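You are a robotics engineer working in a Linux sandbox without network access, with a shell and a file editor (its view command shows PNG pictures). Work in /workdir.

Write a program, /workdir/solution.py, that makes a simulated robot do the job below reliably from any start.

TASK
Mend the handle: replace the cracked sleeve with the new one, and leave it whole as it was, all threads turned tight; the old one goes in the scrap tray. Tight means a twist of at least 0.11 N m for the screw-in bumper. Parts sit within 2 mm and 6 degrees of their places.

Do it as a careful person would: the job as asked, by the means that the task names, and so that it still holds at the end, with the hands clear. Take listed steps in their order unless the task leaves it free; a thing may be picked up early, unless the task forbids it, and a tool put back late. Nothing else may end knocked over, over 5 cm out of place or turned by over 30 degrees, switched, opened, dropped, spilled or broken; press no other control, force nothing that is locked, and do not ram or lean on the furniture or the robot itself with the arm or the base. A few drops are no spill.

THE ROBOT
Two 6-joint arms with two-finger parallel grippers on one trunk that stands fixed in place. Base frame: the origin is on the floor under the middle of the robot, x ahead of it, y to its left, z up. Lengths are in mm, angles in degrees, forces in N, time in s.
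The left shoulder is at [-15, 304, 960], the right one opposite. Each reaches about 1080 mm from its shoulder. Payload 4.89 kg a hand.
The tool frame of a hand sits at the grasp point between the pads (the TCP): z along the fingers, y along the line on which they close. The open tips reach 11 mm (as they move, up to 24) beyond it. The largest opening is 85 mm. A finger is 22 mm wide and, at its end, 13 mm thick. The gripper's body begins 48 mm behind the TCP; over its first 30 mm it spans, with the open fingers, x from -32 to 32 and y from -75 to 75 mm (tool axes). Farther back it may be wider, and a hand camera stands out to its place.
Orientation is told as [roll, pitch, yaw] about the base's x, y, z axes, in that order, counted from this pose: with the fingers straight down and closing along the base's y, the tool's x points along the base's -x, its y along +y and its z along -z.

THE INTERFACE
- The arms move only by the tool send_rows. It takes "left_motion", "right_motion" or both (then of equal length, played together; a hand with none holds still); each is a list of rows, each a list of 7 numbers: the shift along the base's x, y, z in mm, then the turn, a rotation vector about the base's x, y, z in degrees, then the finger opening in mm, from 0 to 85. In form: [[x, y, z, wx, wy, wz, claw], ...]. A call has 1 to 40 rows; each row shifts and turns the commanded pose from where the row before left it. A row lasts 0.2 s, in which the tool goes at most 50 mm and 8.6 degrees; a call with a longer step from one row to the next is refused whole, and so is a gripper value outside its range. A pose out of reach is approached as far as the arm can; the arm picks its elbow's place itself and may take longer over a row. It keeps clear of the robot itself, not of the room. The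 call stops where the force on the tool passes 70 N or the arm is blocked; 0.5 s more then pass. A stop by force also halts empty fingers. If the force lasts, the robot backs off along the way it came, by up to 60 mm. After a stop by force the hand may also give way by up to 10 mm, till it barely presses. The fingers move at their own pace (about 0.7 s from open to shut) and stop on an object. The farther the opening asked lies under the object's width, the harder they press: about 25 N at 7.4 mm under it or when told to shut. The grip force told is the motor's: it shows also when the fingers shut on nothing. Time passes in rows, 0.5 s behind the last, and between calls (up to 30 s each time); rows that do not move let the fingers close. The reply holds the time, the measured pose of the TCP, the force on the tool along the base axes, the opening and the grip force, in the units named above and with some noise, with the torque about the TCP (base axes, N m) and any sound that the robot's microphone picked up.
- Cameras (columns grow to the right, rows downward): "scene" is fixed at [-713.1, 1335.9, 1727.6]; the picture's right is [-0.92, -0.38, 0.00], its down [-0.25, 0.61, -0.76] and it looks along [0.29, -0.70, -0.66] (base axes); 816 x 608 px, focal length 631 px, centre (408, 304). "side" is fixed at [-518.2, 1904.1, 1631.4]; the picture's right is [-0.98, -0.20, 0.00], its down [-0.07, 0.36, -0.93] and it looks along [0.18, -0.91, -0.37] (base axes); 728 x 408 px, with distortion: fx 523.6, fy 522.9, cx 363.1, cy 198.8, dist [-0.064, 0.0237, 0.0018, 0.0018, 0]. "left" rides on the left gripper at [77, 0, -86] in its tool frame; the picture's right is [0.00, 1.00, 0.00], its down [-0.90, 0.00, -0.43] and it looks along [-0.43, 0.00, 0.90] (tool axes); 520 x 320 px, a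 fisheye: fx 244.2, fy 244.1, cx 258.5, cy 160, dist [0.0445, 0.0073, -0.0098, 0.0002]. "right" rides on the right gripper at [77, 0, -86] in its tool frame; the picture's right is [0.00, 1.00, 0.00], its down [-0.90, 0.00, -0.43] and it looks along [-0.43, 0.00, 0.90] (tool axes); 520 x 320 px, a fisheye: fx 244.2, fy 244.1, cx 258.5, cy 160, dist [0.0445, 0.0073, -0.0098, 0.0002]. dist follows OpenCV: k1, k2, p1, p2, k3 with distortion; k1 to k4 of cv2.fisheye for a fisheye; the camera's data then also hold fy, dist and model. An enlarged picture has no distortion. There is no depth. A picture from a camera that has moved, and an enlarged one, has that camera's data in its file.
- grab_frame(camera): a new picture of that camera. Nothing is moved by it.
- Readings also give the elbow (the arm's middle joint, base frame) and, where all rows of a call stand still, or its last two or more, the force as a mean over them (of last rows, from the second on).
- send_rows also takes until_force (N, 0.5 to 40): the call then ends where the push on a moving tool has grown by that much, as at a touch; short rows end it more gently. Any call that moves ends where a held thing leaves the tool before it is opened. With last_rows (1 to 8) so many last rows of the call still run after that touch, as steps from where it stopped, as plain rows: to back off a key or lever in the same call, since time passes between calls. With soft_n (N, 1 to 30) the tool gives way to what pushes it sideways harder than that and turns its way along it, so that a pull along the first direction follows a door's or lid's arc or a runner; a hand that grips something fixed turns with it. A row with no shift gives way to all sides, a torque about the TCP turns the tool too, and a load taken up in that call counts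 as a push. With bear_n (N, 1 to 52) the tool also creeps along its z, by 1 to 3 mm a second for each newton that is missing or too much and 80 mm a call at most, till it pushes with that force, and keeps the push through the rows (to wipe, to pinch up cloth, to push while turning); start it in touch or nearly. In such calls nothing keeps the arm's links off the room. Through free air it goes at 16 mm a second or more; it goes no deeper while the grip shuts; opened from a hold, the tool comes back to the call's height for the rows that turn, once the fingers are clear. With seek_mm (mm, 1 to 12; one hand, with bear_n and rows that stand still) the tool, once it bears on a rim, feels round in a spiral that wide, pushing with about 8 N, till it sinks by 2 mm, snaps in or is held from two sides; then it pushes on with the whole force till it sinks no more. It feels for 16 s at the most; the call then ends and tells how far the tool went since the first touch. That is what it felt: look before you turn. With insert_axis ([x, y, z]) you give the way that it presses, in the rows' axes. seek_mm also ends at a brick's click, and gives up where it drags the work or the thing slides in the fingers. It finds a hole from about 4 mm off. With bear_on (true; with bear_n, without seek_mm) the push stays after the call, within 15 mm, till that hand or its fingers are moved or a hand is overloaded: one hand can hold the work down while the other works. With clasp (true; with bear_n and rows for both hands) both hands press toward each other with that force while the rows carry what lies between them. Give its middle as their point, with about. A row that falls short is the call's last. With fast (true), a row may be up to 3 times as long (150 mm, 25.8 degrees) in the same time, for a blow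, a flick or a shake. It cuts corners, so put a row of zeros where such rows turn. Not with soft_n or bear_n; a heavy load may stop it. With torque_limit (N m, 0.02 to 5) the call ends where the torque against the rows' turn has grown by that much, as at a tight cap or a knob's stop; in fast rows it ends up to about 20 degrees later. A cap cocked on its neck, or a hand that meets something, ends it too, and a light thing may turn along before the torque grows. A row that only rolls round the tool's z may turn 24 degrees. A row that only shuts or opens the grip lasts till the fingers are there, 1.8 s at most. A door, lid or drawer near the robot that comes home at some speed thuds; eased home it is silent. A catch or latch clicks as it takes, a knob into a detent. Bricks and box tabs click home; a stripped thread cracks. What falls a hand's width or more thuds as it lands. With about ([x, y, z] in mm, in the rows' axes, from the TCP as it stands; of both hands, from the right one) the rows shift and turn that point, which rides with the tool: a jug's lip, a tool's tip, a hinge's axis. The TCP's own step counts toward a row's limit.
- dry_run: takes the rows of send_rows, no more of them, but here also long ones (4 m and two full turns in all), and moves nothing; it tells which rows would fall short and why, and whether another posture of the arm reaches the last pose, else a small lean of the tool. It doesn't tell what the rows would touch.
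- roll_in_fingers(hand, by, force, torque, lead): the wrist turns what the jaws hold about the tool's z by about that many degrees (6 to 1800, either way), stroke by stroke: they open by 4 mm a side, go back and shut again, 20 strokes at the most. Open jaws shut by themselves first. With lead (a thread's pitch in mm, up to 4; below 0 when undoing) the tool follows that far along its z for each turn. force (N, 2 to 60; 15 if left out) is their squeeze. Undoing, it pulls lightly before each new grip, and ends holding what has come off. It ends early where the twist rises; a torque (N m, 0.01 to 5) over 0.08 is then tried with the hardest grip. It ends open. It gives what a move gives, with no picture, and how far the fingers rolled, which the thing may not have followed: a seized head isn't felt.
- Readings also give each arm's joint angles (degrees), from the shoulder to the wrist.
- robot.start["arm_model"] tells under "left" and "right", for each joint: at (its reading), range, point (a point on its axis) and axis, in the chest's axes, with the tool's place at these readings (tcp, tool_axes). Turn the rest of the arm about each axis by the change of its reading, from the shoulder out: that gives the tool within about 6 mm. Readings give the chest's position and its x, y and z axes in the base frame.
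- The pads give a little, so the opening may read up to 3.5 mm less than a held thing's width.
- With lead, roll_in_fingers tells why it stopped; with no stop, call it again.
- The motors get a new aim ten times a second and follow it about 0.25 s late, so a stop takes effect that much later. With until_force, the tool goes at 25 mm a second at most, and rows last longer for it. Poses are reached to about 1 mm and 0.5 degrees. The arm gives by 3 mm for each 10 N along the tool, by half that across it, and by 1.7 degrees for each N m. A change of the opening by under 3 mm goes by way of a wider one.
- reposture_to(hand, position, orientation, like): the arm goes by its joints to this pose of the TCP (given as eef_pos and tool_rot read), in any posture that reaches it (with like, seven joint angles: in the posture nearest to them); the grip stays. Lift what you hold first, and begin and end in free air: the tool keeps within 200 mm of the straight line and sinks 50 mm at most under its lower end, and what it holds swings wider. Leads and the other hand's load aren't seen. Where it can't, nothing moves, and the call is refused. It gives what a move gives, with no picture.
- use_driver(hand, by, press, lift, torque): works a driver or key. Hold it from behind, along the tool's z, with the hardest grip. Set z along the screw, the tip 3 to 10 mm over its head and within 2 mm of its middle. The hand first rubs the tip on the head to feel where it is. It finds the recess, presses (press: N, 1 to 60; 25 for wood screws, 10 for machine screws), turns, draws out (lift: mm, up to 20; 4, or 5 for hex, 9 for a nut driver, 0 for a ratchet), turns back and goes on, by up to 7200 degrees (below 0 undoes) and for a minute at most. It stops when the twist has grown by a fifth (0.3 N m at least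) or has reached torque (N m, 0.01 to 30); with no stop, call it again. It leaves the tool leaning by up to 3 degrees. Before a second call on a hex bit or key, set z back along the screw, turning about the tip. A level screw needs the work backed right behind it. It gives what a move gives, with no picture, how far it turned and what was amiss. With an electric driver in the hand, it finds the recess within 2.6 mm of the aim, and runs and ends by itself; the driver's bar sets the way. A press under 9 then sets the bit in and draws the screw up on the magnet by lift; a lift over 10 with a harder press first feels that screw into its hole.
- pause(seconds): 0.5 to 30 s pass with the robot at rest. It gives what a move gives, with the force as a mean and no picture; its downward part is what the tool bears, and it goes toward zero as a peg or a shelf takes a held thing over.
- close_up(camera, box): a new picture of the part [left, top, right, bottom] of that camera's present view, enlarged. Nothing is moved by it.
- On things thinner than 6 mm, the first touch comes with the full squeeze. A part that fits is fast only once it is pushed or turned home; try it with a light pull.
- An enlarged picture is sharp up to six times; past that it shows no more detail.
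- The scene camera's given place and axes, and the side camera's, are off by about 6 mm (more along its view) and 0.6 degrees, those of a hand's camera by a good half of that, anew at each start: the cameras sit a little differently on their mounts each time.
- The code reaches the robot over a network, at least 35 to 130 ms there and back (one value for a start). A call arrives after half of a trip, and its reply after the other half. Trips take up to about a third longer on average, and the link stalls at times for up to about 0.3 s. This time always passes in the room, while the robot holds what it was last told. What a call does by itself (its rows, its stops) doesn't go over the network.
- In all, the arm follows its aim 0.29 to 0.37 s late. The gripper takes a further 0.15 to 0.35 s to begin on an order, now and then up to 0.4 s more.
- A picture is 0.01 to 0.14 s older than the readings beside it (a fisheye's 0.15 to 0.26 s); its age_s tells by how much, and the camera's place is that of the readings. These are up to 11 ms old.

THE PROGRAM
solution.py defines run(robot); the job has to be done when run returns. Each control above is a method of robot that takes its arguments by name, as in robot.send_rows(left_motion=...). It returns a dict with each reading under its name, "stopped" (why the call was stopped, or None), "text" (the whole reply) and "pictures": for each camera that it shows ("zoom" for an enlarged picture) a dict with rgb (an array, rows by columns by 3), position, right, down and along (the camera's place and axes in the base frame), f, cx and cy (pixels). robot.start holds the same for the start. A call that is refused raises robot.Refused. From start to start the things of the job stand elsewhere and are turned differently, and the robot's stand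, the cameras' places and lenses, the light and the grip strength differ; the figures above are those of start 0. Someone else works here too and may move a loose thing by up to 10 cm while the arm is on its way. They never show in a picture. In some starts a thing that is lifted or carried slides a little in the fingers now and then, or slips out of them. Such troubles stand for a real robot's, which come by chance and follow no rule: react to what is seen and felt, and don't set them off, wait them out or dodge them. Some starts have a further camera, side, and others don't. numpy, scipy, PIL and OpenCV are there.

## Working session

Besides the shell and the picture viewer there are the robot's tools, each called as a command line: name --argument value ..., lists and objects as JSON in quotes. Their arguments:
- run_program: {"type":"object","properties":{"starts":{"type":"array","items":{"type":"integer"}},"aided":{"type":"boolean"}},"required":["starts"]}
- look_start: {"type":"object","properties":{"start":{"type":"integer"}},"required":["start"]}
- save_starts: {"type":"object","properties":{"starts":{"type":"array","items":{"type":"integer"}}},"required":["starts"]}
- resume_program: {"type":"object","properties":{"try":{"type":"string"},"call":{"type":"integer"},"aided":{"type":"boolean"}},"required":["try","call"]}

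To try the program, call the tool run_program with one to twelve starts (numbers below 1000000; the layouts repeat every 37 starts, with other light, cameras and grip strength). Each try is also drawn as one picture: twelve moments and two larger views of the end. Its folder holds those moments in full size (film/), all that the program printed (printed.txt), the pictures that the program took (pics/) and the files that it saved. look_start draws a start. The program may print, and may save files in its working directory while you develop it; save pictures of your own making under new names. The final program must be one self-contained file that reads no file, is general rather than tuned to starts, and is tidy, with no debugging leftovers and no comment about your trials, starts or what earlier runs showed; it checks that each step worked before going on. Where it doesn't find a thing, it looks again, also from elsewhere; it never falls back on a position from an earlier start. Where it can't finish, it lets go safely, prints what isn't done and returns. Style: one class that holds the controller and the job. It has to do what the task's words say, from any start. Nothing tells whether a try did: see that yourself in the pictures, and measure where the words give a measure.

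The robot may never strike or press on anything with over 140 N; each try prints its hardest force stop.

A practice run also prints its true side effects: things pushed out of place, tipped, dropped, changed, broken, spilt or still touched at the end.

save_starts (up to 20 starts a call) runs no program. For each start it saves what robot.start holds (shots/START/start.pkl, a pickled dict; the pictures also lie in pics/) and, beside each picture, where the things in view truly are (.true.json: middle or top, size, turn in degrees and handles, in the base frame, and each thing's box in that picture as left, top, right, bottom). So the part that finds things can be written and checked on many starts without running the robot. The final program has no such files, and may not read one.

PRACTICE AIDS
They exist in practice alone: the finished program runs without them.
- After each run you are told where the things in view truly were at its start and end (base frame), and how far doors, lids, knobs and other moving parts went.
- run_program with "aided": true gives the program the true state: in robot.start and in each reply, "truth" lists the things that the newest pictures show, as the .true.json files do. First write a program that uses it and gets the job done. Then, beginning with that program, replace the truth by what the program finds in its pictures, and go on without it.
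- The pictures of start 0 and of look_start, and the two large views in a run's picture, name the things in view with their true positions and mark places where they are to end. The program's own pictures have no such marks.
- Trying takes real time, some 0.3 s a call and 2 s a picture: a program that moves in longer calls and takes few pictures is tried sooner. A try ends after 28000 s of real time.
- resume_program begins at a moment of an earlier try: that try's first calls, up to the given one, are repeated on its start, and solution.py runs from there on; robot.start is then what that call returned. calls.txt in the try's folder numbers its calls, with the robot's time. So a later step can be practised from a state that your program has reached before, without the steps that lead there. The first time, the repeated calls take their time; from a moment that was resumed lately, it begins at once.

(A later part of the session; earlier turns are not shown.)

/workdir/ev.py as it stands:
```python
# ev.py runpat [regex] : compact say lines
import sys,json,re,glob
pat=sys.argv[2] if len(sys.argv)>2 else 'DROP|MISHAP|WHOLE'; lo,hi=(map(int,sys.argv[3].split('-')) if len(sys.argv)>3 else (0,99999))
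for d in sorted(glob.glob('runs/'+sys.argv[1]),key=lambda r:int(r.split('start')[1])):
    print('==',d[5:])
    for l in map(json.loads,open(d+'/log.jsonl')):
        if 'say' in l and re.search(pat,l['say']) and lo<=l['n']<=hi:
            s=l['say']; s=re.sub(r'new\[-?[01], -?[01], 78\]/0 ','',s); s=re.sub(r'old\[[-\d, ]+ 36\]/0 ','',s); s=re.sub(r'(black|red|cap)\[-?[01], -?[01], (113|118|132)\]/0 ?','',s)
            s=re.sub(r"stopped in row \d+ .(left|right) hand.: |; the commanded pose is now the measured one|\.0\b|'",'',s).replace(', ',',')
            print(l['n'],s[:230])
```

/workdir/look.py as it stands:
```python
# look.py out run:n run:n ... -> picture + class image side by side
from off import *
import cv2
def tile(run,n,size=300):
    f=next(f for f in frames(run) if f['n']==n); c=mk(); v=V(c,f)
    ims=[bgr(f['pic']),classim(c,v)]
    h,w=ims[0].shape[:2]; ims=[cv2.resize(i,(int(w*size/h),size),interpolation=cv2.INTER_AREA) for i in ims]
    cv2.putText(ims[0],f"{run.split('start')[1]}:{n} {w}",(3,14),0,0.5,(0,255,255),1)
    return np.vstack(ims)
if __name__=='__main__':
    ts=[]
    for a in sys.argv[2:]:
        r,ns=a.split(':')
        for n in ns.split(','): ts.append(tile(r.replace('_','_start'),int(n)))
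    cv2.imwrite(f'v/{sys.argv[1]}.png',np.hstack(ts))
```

run_program --starts '[17,18,19,20,21,23]' --aided true

```text
start 17: the program ran to its end; ended at 683 s after 341 calls; force stops 0; side effects: none; picture: runs/020_start17/film.png
truly, at the start (base frame, mm): sleeve middle [682.0, 290.0, 772.0], turned -110.0 degrees; cream butt cap middle [808.0, 370.0, 872.0], turned -45.0 degrees; screw-in bumper middle [808.0, 370.0, 875.0], turned -45.0 degrees; cracked sleeve middle [808.0, 370.0, 818.0], turned -45.0 degrees; scrap tray top [867.0, 221.0, 744.0], turned 13.0 degrees; nickel joint pin middle [547.0, 447.0, 788.0], turned -45.0 degrees; cream joint collar middle [433.0, 562.0, 766.0], turned -45.0 degrees; black joint ring middle [471.0, 523.0, 760.0], turned -45.0 degrees; brass joint ring middle [509.0, 485.0, 760.0], turned -45.0 degrees; purple stitch ring middle [394.0, 600.0, 761.0], turned -45.0 degrees; joint parts board middle [490.0, 504.0, 755.0], turned -45.0 degrees; red joint protector middle [585.0, 409.0, 774.0], turned -45.0 degrees
truly, at the end (base frame, mm): sleeve middle [808.0, 370.0, 818.0], turned -102.0 degrees; black stitch ring middle [808.0, 370.0, 853.0], turned -39.0 degrees; red trim ring middle [808.0, 370.0, 858.0], turned -39.0 degrees; cream butt cap middle [729.0, 326.0, 755.0], turned -59.0 degrees; screw-in bumper middle [732.0, 327.0, 755.0], turned -43.0 degrees; cracked sleeve middle [867.0, 220.0, 776.0], turned -40.0 degrees; scrap tray top [867.0, 221.0, 744.0], turned 13.0 degrees; handle leaflet middle [1043.0, 450.0, 873.0], turned -43.0 degrees; scrap tray middle [867.0, 221.0, 754.0], turned 13.0 degrees; red joint protector middle [585.0, 409.0, 774.0], turned -45.0 degrees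; nickel joint pin middle [547.0, 447.0, 788.0], turned -45.0 degrees
Giving up, as too much. Not done: the butt cap isn't fitted; the bumper isn't fitted; the bumper isn't tightened.

start 18: the program ran to its end; ended at 491 s after 213 calls; force stops 0; side effects: butt sleeve on the floor; picture: runs/020_start18/film.png
truly, at the start (base frame, mm): sleeve middle [724.0, 206.0, 772.0], turned 143.0 degrees; black stitch ring middle [737.0, 370.0, 853.0], turned -45.0 degrees; cream butt cap middle [737.0, 370.0, 872.0], turned -45.0 degrees; screw-in bumper middle [737.0, 370.0, 875.0], turned -45.0 degrees; cracked sleeve middle [737.0, 370.0, 818.0], turned -45.0 degrees; scrap tray top [818.0, 250.0, 744.0], turned -135.0 degrees; nickel joint pin middle [477.0, 447.0, 788.0], turned -45.0 degrees; red joint protector middle [515.0, 409.0, 774.0], turned -45.0 degrees; brass joint ring middle [438.0, 485.0, 760.0], turned -45.0 degrees; black joint ring middle [400.0, 523.0, 760.0], turned -45.0 degrees; joint parts board middle [419.0, 504.0, 755.0], turned -45.0 degrees; cream joint collar middle [362.0, 562.0, 766.0], turned -45.0 degrees; purple stitch ring middle [324.0, 600.0, 761.0], turned -45.0 degrees
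truly, at the end (base frame, mm): sleeve middle [562.0, 547.0, 16.0], turned -149.0 degrees; cream butt cap middle [652.0, 285.0, 762.0], turned -45.0 degrees; screw-in bumper middle [652.0, 284.0, 766.0], turned -175.0 degrees; cracked sleeve middle [819.0, 257.0, 760.0], turned -84.0 degrees; scrap tray top [818.0, 250.0, 744.0], turned -135.0 degrees; scrap tray middle [818.0, 250.0, 754.0], turned -135.0 degrees; handle leaflet middle [1019.0, 496.0, 873.0], turned -47.0 degrees; red joint protector middle [515.0, 409.0, 774.0], turned -45.0 degrees; nickel joint pin middle [477.0, 447.0, 788.0], turned -45.0 degrees; brass joint ring middle [438.0, 485.0, 760.0], turned -45.0 degrees
Giving up, as too much. Not done: the new sleeve isn't fitted; the stitch ring isn't fitted; the trim ring isn't fitted; the butt cap isn't fitted; the bumper isn't fitted; the bumper isn't tightened.

start 19: the program ran to its end; ended at 225 s after 104 calls; force stops 0; side effects: butt cracked was dropped, not set down; picture: runs/020_start19/film.png
truly, at the start (base frame, mm): sleeve middle [761.0, 215.0, 772.0], turned 66.0 degrees; cream butt cap middle [808.0, 299.0, 872.0], turned -45.0 degrees; screw-in bumper middle [808.0, 299.0, 875.0], turned -45.0 degrees; cracked sleeve middle [808.0, 299.0, 818.0], turned -45.0 degrees; scrap tray top [902.0, 185.0, 744.0], turned 86.0 degrees; nickel joint pin middle [547.0, 376.0, 788.0], turned -45.0 degrees; red joint protector middle [585.0, 338.0, 774.0], turned -45.0 degrees; brass joint ring middle [509.0, 414.0, 760.0], turned -45.0 degrees; black joint ring middle [471.0, 453.0, 760.0], turned -45.0 degrees; cream joint collar middle [433.0, 491.0, 766.0], turned -45.0 degrees; joint parts board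 middle [490.0, 433.0, 755.0], turned -45.0 degrees
truly, at the end (base frame, mm): sleeve middle [761.0, 215.0, 772.0], turned 66.0 degrees; cream butt cap middle [940.0, 312.0, 762.0], turned -60.0 degrees; screw-in bumper middle [939.0, 313.0, 766.0], turned -179.0 degrees; cracked sleeve middle [908.0, 452.0, 756.0], turned 69.0 degrees; scrap tray top [902.0, 185.0, 744.0], turned 86.0 degrees; handle leaflet middle [1113.0, 446.0, 873.0], turned -46.0 degrees; scrap tray middle [902.0, 185.0, 754.0], turned 86.0 degrees; red joint protector middle [585.0, 338.0, 774.0], turned -45.0 degrees; pin joint leaflet middle [772.0, 737.0, 873.0], turned -45.0 degrees; nickel joint pin middle [547.0, 376.0, 788.0], turned -45.0 degrees; brass joint ring middle [509.0, 414.0, 760.0], turned -45.0 degrees; joint parts board middle [490.0, 433.0, 755.0], turned -45.0 degrees; black joint ring middle [471.0, 453.0, 760.0], turned -45.0 degrees
Giving up, as the cracked sleeve lies out of reach. Not done: the cracked sleeve isn't in the tray; the new sleeve isn't fitted; the stitch ring isn't fitted; the trim ring isn't fitted; the butt cap isn't fitted; the bumper isn't fitted; the bumper isn't tightened.

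start 20: the program ran to its end; ended at 453 s after 212 calls; force stops 0; side effects: none; picture: runs/020_start20/film.png
truly, at the start (base frame, mm): sleeve middle [772.0, 205.0, 772.0], turned 66.0 degrees; black stitch ring middle [844.0, 264.0, 853.0], turned -45.0 degrees; cream butt cap middle [844.0, 264.0, 872.0], turned -45.0 degrees; screw-in bumper middle [844.0, 264.0, 875.0], turned -45.0 degrees; cracked sleeve middle [844.0, 264.0, 818.0], turned -45.0 degrees; scrap tray top [901.0, 102.0, 744.0], turned -79.0 degrees; nickel joint pin middle [583.0, 341.0, 788.0], turned -45.0 degrees; red joint protector middle [621.0, 303.0, 774.0], turned -45.0 degrees; brass joint ring middle [544.0, 379.0, 760.0], turned -45.0 degrees; black joint ring middle [506.0, 417.0, 760.0], turned -45.0 degrees; joint parts board middle [525.0, 398.0, 755.0], turned -45.0 degrees; cream joint collar middle [468.0, 455.0, 766.0], turned -45.0 degrees; purple stitch ring middle [430.0, 494.0, 761.0], turned -45.0 degrees
truly, at the end (base frame, mm): sleeve middle [772.0, 205.0, 772.0], turned 60.0 degrees; black stitch ring middle [795.0, 322.0, 743.0], turned 32.0 degrees; red trim ring middle [761.0, 249.0, 742.0], turned -24.0 degrees; cream butt cap middle [760.0, 257.0, 756.0], turned -27.0 degrees; screw-in bumper middle [657.0, 241.0, 750.0], turned -68.0 degrees; cracked sleeve middle [899.0, 100.0, 776.0], turned -45.0 degrees; scrap tray top [901.0, 102.0, 744.0], turned -79.0 degrees; red joint protector middle [621.0, 303.0, 774.0], turned -45.0 degrees; scrap tray middle [901.0, 102.0, 754.0], turned -79.0 degrees; nickel joint pin middle [583.0, 341.0, 788.0], turned -45.0 degrees; brass joint ring middle [544.0, 379.0, 760.0], turned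 -45.0 degrees; joint parts board middle [525.0, 398.0, 755.0], turned -45.0 degrees; handle leaflet middle [1091.0, 359.0, 873.0], turned -51.0 degrees; black joint ring middle [506.0, 417.0, 760.0], turned -45.0 degrees; cream joint collar middle [468.0, 455.0, 766.0], turned -45.0 degrees
Giving up, as too much. Not done: the new sleeve isn't fitted; the stitch ring isn't fitted; the trim ring isn't fitted; the butt cap isn't fitted; the bumper isn't fitted; the bumper isn't tightened.

start 21: the program ran to its end; ended at 1155 s after 562 calls; force stops 0; side effects: none; picture: runs/020_start21/film.png
truly, at the start (base frame, mm): sleeve middle [743.0, 302.0, 772.0], turned 158.0 degrees; black stitch ring middle [808.0, 370.0, 853.0], turned -45.0 degrees; cream butt cap middle [808.0, 370.0, 872.0], turned -45.0 degrees; screw-in bumper middle [808.0, 370.0, 875.0], turned -45.0 degrees; cracked sleeve middle [808.0, 370.0, 818.0], turned -45.0 degrees; scrap tray top [928.0, 292.0, 744.0], turned -45.0 degrees; nickel joint pin middle [547.0, 447.0, 788.0], turned -45.0 degrees; brass joint ring middle [509.0, 485.0, 760.0], turned -45.0 degrees; red joint protector middle [585.0, 409.0, 774.0], turned -45.0 degrees; black joint ring middle [471.0, 523.0, 760.0], turned -45.0 degrees; cream joint collar middle [433.0, 562.0, 766.0], turned -45.0 degrees; joint parts board middle [490.0, 504.0, 755.0], turned -45.0 degrees; purple stitch ring middle [394.0, 600.0, 761.0], turned -45.0 degrees; blue chalk box middle [331.0, 699.0, 751.0], turned -37.0 degrees; green tip tin middle [398.0, 766.0, 748.0], turned -51.0 degrees; pin joint leaflet middle [772.0, 807.0, 873.0], turned -45.0 degrees
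truly, at the end (base frame, mm): sleeve middle [808.0, 370.0, 818.0], turned 159.0 degrees; black stitch ring middle [808.0, 370.0, 853.0], turned -39.0 degrees; red trim ring middle [808.0, 370.0, 858.0], turned -39.0 degrees; cream butt cap middle [808.0, 370.0, 872.0], turned 50.0 degrees; screw-in bumper middle [808.0, 370.0, 884.0], turned 103.0 degrees; cracked sleeve middle [926.0, 292.0, 776.0], turned -44.0 degrees; scrap tray top [928.0, 292.0, 744.0], turned -45.0 degrees; scrap tray middle [928.0, 292.0, 754.0], turned -45.0 degrees; red joint protector middle [585.0, 409.0, 774.0], turned -45.0 degrees; nickel joint pin middle [547.0, 447.0, 788.0], turned -45.0 degrees; handle leaflet middle [1073.0, 482.0, 873.0], turned -48.0 degrees; brass joint ring middle [509.0, 485.0, 760.0], turned -45.0 degrees
Giving up, as all rounds done. Not done: the bumper isn't tightened.

start 23: the program ran to its end; ended at 1145 s after 565 calls; force stops 0; side effects: none; picture: runs/020_start23/film.png
truly, at the start (base frame, mm): sleeve middle [593.0, -322.0, 772.0], turned 136.0 degrees; black stitch ring middle [733.0, -360.0, 853.0], turned -90.0 degrees; cream butt cap middle [733.0, -360.0, 872.0], turned -90.0 degrees; screw-in bumper middle [733.0, -360.0, 875.0], turned -90.0 degrees; cracked sleeve middle [733.0, -360.0, 818.0], turned -90.0 degrees; scrap tray top [725.0, -499.0, 744.0], turned 71.0 degrees; cream joint collar middle [603.0, 41.0, 766.0], turned -90.0 degrees; nickel joint pin middle [603.0, -121.0, 788.0], turned -90.0 degrees; black joint ring middle [603.0, -13.0, 760.0], turned -90.0 degrees; brass joint ring middle [603.0, -67.0, 760.0], turned -90.0 degrees; purple stitch ring middle [603.0, 95.0, 761.0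], turned -90.0 degrees; joint parts board middle [603.0, -40.0, 755.0], turned -90.0 degrees; red joint protector middle [603.0, -175.0, 774.0], turned -90.0 degrees; blue chalk box middle [628.0, 210.0, 751.0], turned -82.0 degrees
truly, at the end (base frame, mm): sleeve middle [733.0, -360.0, 818.0], turned 134.0 degrees; black stitch ring middle [679.0, -379.0, 743.0], turned 167.0 degrees; red trim ring middle [610.0, -397.0, 742.0], turned -81.0 degrees; cream butt cap middle [618.0, -314.0, 755.0], turned 143.0 degrees; screw-in bumper middle [620.0, -311.0, 755.0], turned 149.0 degrees; cracked sleeve middle [724.0, -501.0, 776.0], turned -14.0 degrees; scrap tray top [725.0, -499.0, 744.0], turned 72.0 degrees; scrap tray middle [725.0, -499.0, 754.0], turned 72.0 degrees; red joint protector middle [603.0, -175.0, 774.0], turned -90.0 degrees; nickel joint pin middle [603.0, -121.0, 788.0], turned -90.0 degrees; brass joint ring middle [603.0, -67.0, 760.0], turned -90.0 degrees; joint parts board middle [603.0, -40.0, 755.0], turned -90.0 degrees; black joint ring middle [603.0, -13.0, 760.0], turned -90.0 degrees; handle leaflet middle [1019.0, -465.0, 873.0], turned -91.0 degrees; cream joint collar middle [603.0, 41.0, 766.0], turned -90.0 degrees; purple stitch ring middle [603.0, 95.0, 761.0], turned -90.0 degrees
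Giving up, as the stitch ring lies out of reach. Not done: the stitch ring isn't fitted; the trim ring isn't fitted; the butt cap isn't fitted; the bumper isn't fitted; the bumper isn't tightened.
```

```bash
cd /workdir; python ev.py '020*' | cut -c1-200
```

```text
== 020_start17
75 MISHAP set_down something lies where the load was to go tcp [100,-101,75] 30.6 new[-146,34,32]/0 old[0,1,78]/0 black[100,-100,54]/0 red[100,-100,59]/0 cap[100,-100,74]/0 bumper[100,-100,76]/0
117 DROP new at [-126,33,136]
117 MISHAP put_on test drop tcp [-126,33,160] 22.1 new[-127,33,32]/0 black[-160,-59,3]/0 red[-160,-59,8]/0 cap[-160,-59,22]/0 bumper[-160,-59,26]/0
261 MISHAP set_down the held thing left the tool tcp [-118,18,81] 21.5 black[-161,-60,3]/0 red[-161,-60,8]/0 cap[-87,26,15]/90 bumper[-84,25,15]/94
318 MISHAP lift the fingers met something on their way to the butt cap tcp [126,-112,76] 47.3 cap[-87,26,15]/90 bumper[-84,25,15]/94
329 MISHAP lift the fingers met something on their way to the butt cap tcp [126,-109,74] 47.4 cap[-87,26,15]/90 bumper[-84,25,15]/94
340 MISHAP lift the fingers met something on their way to the butt cap tcp [127,-112,73] 47.4 cap[-87,26,15]/90 bumper[-84,25,15]/94
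== 020_start18
91 DROP old at [-0,-7,225]
91 MISHAP set_down test drop tcp [-0,-7,249] 21.9 new[-127,-105,32]/0 old[107,-91,16]/90 black[-121,2,3]/0 red[-121,2,8]/0 cap[-121,2,22]/0 bumper[-122,1,26]/0
136 DROP new at [-99,-84,135]
136 MISHAP put_on test drop tcp [-99,-84,159] 22.6 new[2,250,-724]/90 old[-24,-137,20]/90 black[-121,2,3]/0 red[-121,2,8]/0 cap[-121,2,22]/0 bumper[-122,1,26]/0
158 MISHAP take_stock the new sleeve is not to be seen tcp [-29,-135,211] 85.2 new[2,250,-724]/90 old[-24,-137,20]/90 black[-121,2,3]/0 red[-121,2,8]/0 cap[-121,2,22]/0 bumper[-122,1,26]/0
175 MISHAP take_stock the new sleeve is not to be seen tcp [63,58,270] 85.2 new[2,250,-724]/90 old[-24,-137,20]/90 black[-121,2,3]/0 red[-121,2,8]/0 cap[-121,2,22]/0 bumper[-122,1,26]/0
192 MISHAP take_stock the new sleeve is not to be seen tcp [62,62,271] 85.2 new[2,250,-724]/90 old[-24,-137,20]/90 black[-121,2,3]/0 red[-121,2,8]/0 cap[-121,2,22]/0 bumper[-122,1,26]/0
213 MISHAP take_stock the new sleeve is not to be seen tcp [-51,-133,102] 85.2 new[2,250,-724]/90 old[-24,-137,20]/90 black[-121,2,3]/0 red[-121,2,8]/0 cap[-121,2,22]/0 bumper[-122,1,26]/0
== 020_start19
93 DROP old at [-2,-6,223]
93 MISHAP set_down test drop tcp [-2,-6,247] 22.5 new[-93,-26,32]/0 old[179,37,16]/90 black[102,-84,3]/0 red[102,-84,8]/0 cap[102,-84,22]/0 bumper[102,-83,26]/7
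== 020_start20
73 MISHAP set_down something lies where the load was to go tcp [121,-24,76] 29.8 new[-92,10,32]/0 old[1,0,78]/0 black[120,-21,55]/0 red[120,-21,60]/0 cap[120,-21,74]/0 bumper[120,-23,77]/0
77 MISHAP set_down something lies where the load was to go tcp [120,61,75] 29.8 new[-92,10,32]/0 old[1,0,78]/0 black[118,62,54]/0 red[118,62,59]/0 cap[118,62,74]/0 bumper[118,61,76]/0
80 MISHAP set_down the held thing left the tool tcp [-127,-10,123] 22.2 new[-92,10,32]/0 old[1,0,78]/0 black[8,75,3]/180 red[-68,48,2]/0 cap[-63,55,16]/0 bumper[-147,117,10]/77
110 DROP old at [0,1,215]
110 MISHAP set_down test drop tcp [0,1,239] 22.5 new[-92,10,32]/0 old[-8,5,163]/18 black[8,75,3]/180 red[-68,48,2]/0 cap[-63,55,16]/0 bumper[-147,117,10]/77
158 MISHAP take_stock the cracked sleeve is not to be seen tcp [59,60,270] 85.1 new[-92,10,32]/0 old[1,0,78]/0 black[8,75,3]/180 red[-68,48,2]/0 cap[-63,55,16]/0 bumper[-147,117,10]/77
210 DROP new at [-90,12,84]
210 MISHAP lift test drop tcp [-90,12,108] 21.9 new[-92,10,32]/0 black[8,75,3]/180 red[-68,48,2]/0 cap[-63,55,16]/0 bumper[-147,117,10]/77
== 020_start21
118 DROP new at [-94,-4,192]
118 MISHAP put_on test drop tcp [-94,-4,216] 22.1 new[-95,-4,32]/0 black[-120,-100,3]/0 red[-120,-100,8]/0 cap[-120,-100,22]/0 bumper[-120,-100,26]/0
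192 WHOLE 0 bumper[-1,0,144]/0
266 DROP black at [-109,-19,109]
266 MISHAP put_on test drop tcp [-109,-19,133] 21.6 black[-109,-23,3]/0 red[-109,-23,8]/0 cap[-115,-69,15]/90 bumper[-117,-75,14]/94
358 WHOLE 1 bumper[-1,0,144]/0
425 DROP black at [-109,-18,107]
425 MISHAP put_on test drop tcp [-109,-18,131] 21.8 black[-109,-18,3]/0 red[-109,-18,8]/0 cap[-104,-15,22]/0 bumper[-105,-15,26]/7
466 WHOLE 2 bumper[-1,0,144]/0
521 DROP black at [-103,-1,137]
521 MISHAP put_on test drop tcp [-103,-1,161] 21.4 black[-104,-1,3]/0 red[-104,-1,8]/0 cap[-104,-1,22]/0 bumper[-104,-2,26]/0
562 WHOLE 3 bumper[-1,0,144]/0
== 020_start23
152 WHOLE 0 bumper[0,0,144]/0
201 DROP black at [-102,-2,136]
201 MISHAP put_on test drop tcp [-102,-2,160] 22 black[-101,-1,3]/0 red[-101,-1,8]/0 cap[-106,-1,22]/0 bumper[-105,-1,26]/4
239 WHOLE 1 bumper[0,0,144]/0
309 MISHAP lift the stitch ring slipped out of the fingers tcp [-120,-39,69] 25.6 black[-119,-44,3]/0 red[-119,-44,8]/0 cap[-116,-40,22]/0 bumper[-116,-40,30]/3
340 DROP black at [-106,-19,107]
340 MISHAP put_on test drop tcp [-106,-19,131] 21.7 black[-106,-17,3]/0 red[-106,-17,8]/0 cap[-107,-19,22]/0 bumper[-107,-20,26]/0
383 WHOLE 2 bumper[0,0,144]/0
401 DROP black at [-92,21,173]
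401 MISHAP set_down test drop tcp [-92,21,197] 21.5 black[-97,25,3]/0 red[-97,25,8]/0 cap[-92,25,22]/0 bumper[-92,25,26]/7
454 MISHAP put_on the stitch ring wont go onto the handle tcp [8,1,175] 30.3 black[1,2,154]/1 red[1,2,159]/1 cap[5,1,174]/2 bumper[5,1,176]/2
509 MISHAP put_on the stitch ring wont go onto the handle tcp [0,-1,176] 30 black[-54,-20,3]/0 red[-123,-38,2]/0 cap[0,0,152]/1 bumper[0,0,154]/1
513 MISHAP set_down something lies where the load was to go tcp [-120,-40,76] 30 black[-54,-20,3]/0 red[-123,-38,2]/0 cap[-120,-40,52]/0 bumper[-120,-40,54]/0
546 MISHAP put_on the held thing left the tool tcp [-59,18,183] 24.1 black[-54,-20,3]/0 red[-123,-38,2]/0 cap[-116,45,15]/90 bumper[-114,48,15]/95
```

```bash
cd /workdir && python ev.py '020*' '^spot' | tr '\n' ' ' | cut -c1-1500; echo; python ev.py '020_start17' 'examine|hover' 261-330 | cut -c1-150; python look.py a 020_17:75 020_20:73,77
```

```text
== 020_start17 75 spot [784.91] [2495.85] 79 spot [11.98] [2253.82] == 020_start18 73 spot [33.47] [2335.14] == 020_start19 74 spot [8.14] [2096.98] == 020_start20 73 spot [774.13] [2462.93] 77 spot [549.93] [2234.45] == 020_start21 79 spot [45.34] [2222.84] 240 spot [24.93] [2323.52] 317 spot [25.75] [2302.22] 397 spot [24.07] [2399.04] 491 spot [22.65] [2261.56] == 020_start23 75 spot [9.54] [2309.97] 175 spot [25.26] [2248.01] 281 spot [23.46] [2277.05] 457 spot [25.93] [2350.63] 513 spot [406.97] [2315.78] 517 spot [46.37] [2321.59] 

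== 020_start17
273 examine cap (cap,bumper) [109.25,-106.77,26.5] [0,180] 0.81 2741.48 [(2063,1,180),(2153,1,90),(2211,2,180)]
276 hover (black,red) 0.82 647.17 [0.75,-0.25,0] [7.57,0]
310 hover (cap,bumper) 0.55 1448.27 [4,24,0] [-37.43,40]
313 hover (cap,bumper) 0.58 1132.54 [12,-14.25,0] [67.57,30]
316 hover (cap,bumper) 0.58 1013.16 [-0.5,0.75,0] [67.57,30]
327 hover (cap,bumper) 0.56 1008.45 [0.5,0.25,0] [67.57,30]
```

View /workdir/v/a.png

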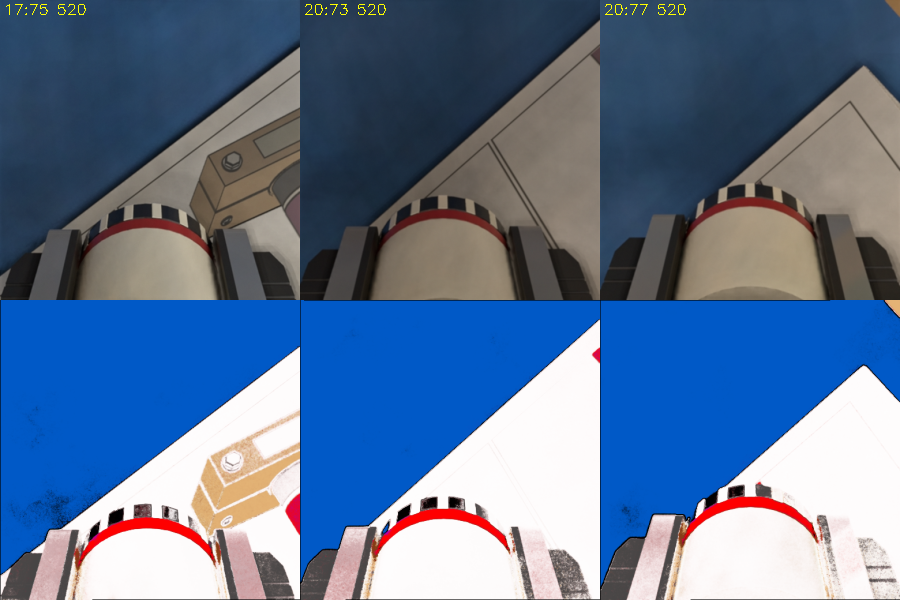

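```bash
cd /workdir && ls && wc -l src/* && cat build.sh
```

```text
__pycache__
build.sh
camerr.pkl
core.py
data.py
dev.py
e1.py
e2.py
e3.py
e4.py
e5.py
ed.py
ev.py
lab2.py
label.py
lib.py
look.py
mont.py
motion.py
off.py
old
pal.py
pal.txt
pal2.py
pics
prog.py
rp.py
rp2.py
runs
samples.pkl
shots
showlog.py
solution.py
src
start0
summ.py
summ.txt
summ2.py
t1.py
t10.py
t11.py
t12.py
t13.py
t14.py
t15.py
t2.py
t3.py
t4.py
t5.py
t6.py
t7.py
t8.py
t9.py
t9b.py
t_reach.py
tones_018.pkl
v
vis0.py
   94 src/a_head.py
  226 src/b_geo.py
   83 src/c_motion.py
  189 src/d_sight.py
  246 src/e_find.py
  356 src/f_job.py
   75 src/x_e10.py
   84 src/x_e6.py
   17 src/x_e7.py
   60 src/x_e8.py
   21 src/x_e9.py
   38 src/y_base.py
   39 src/y_dev.py
   40 src/y_drop.py
   20 src/z_log.py
 1588 total
#!/bin/bash
# build.sh [dev parts]
cd /workdir; cat src/a_head.py src/b_geo.py src/c_motion.py src/d_sight.py src/e_find.py src/f_job.py > prog.py
if [ -n "$1" ]; then sed '/^def run(robot)/,$d' prog.py | cat - src/z_log.py $(for p in "$@"; do echo src/$p; done) > solution.py; else grep -v "self.robot.say(" prog.py > solution.py; fi
python -m py_compile solution.py
```

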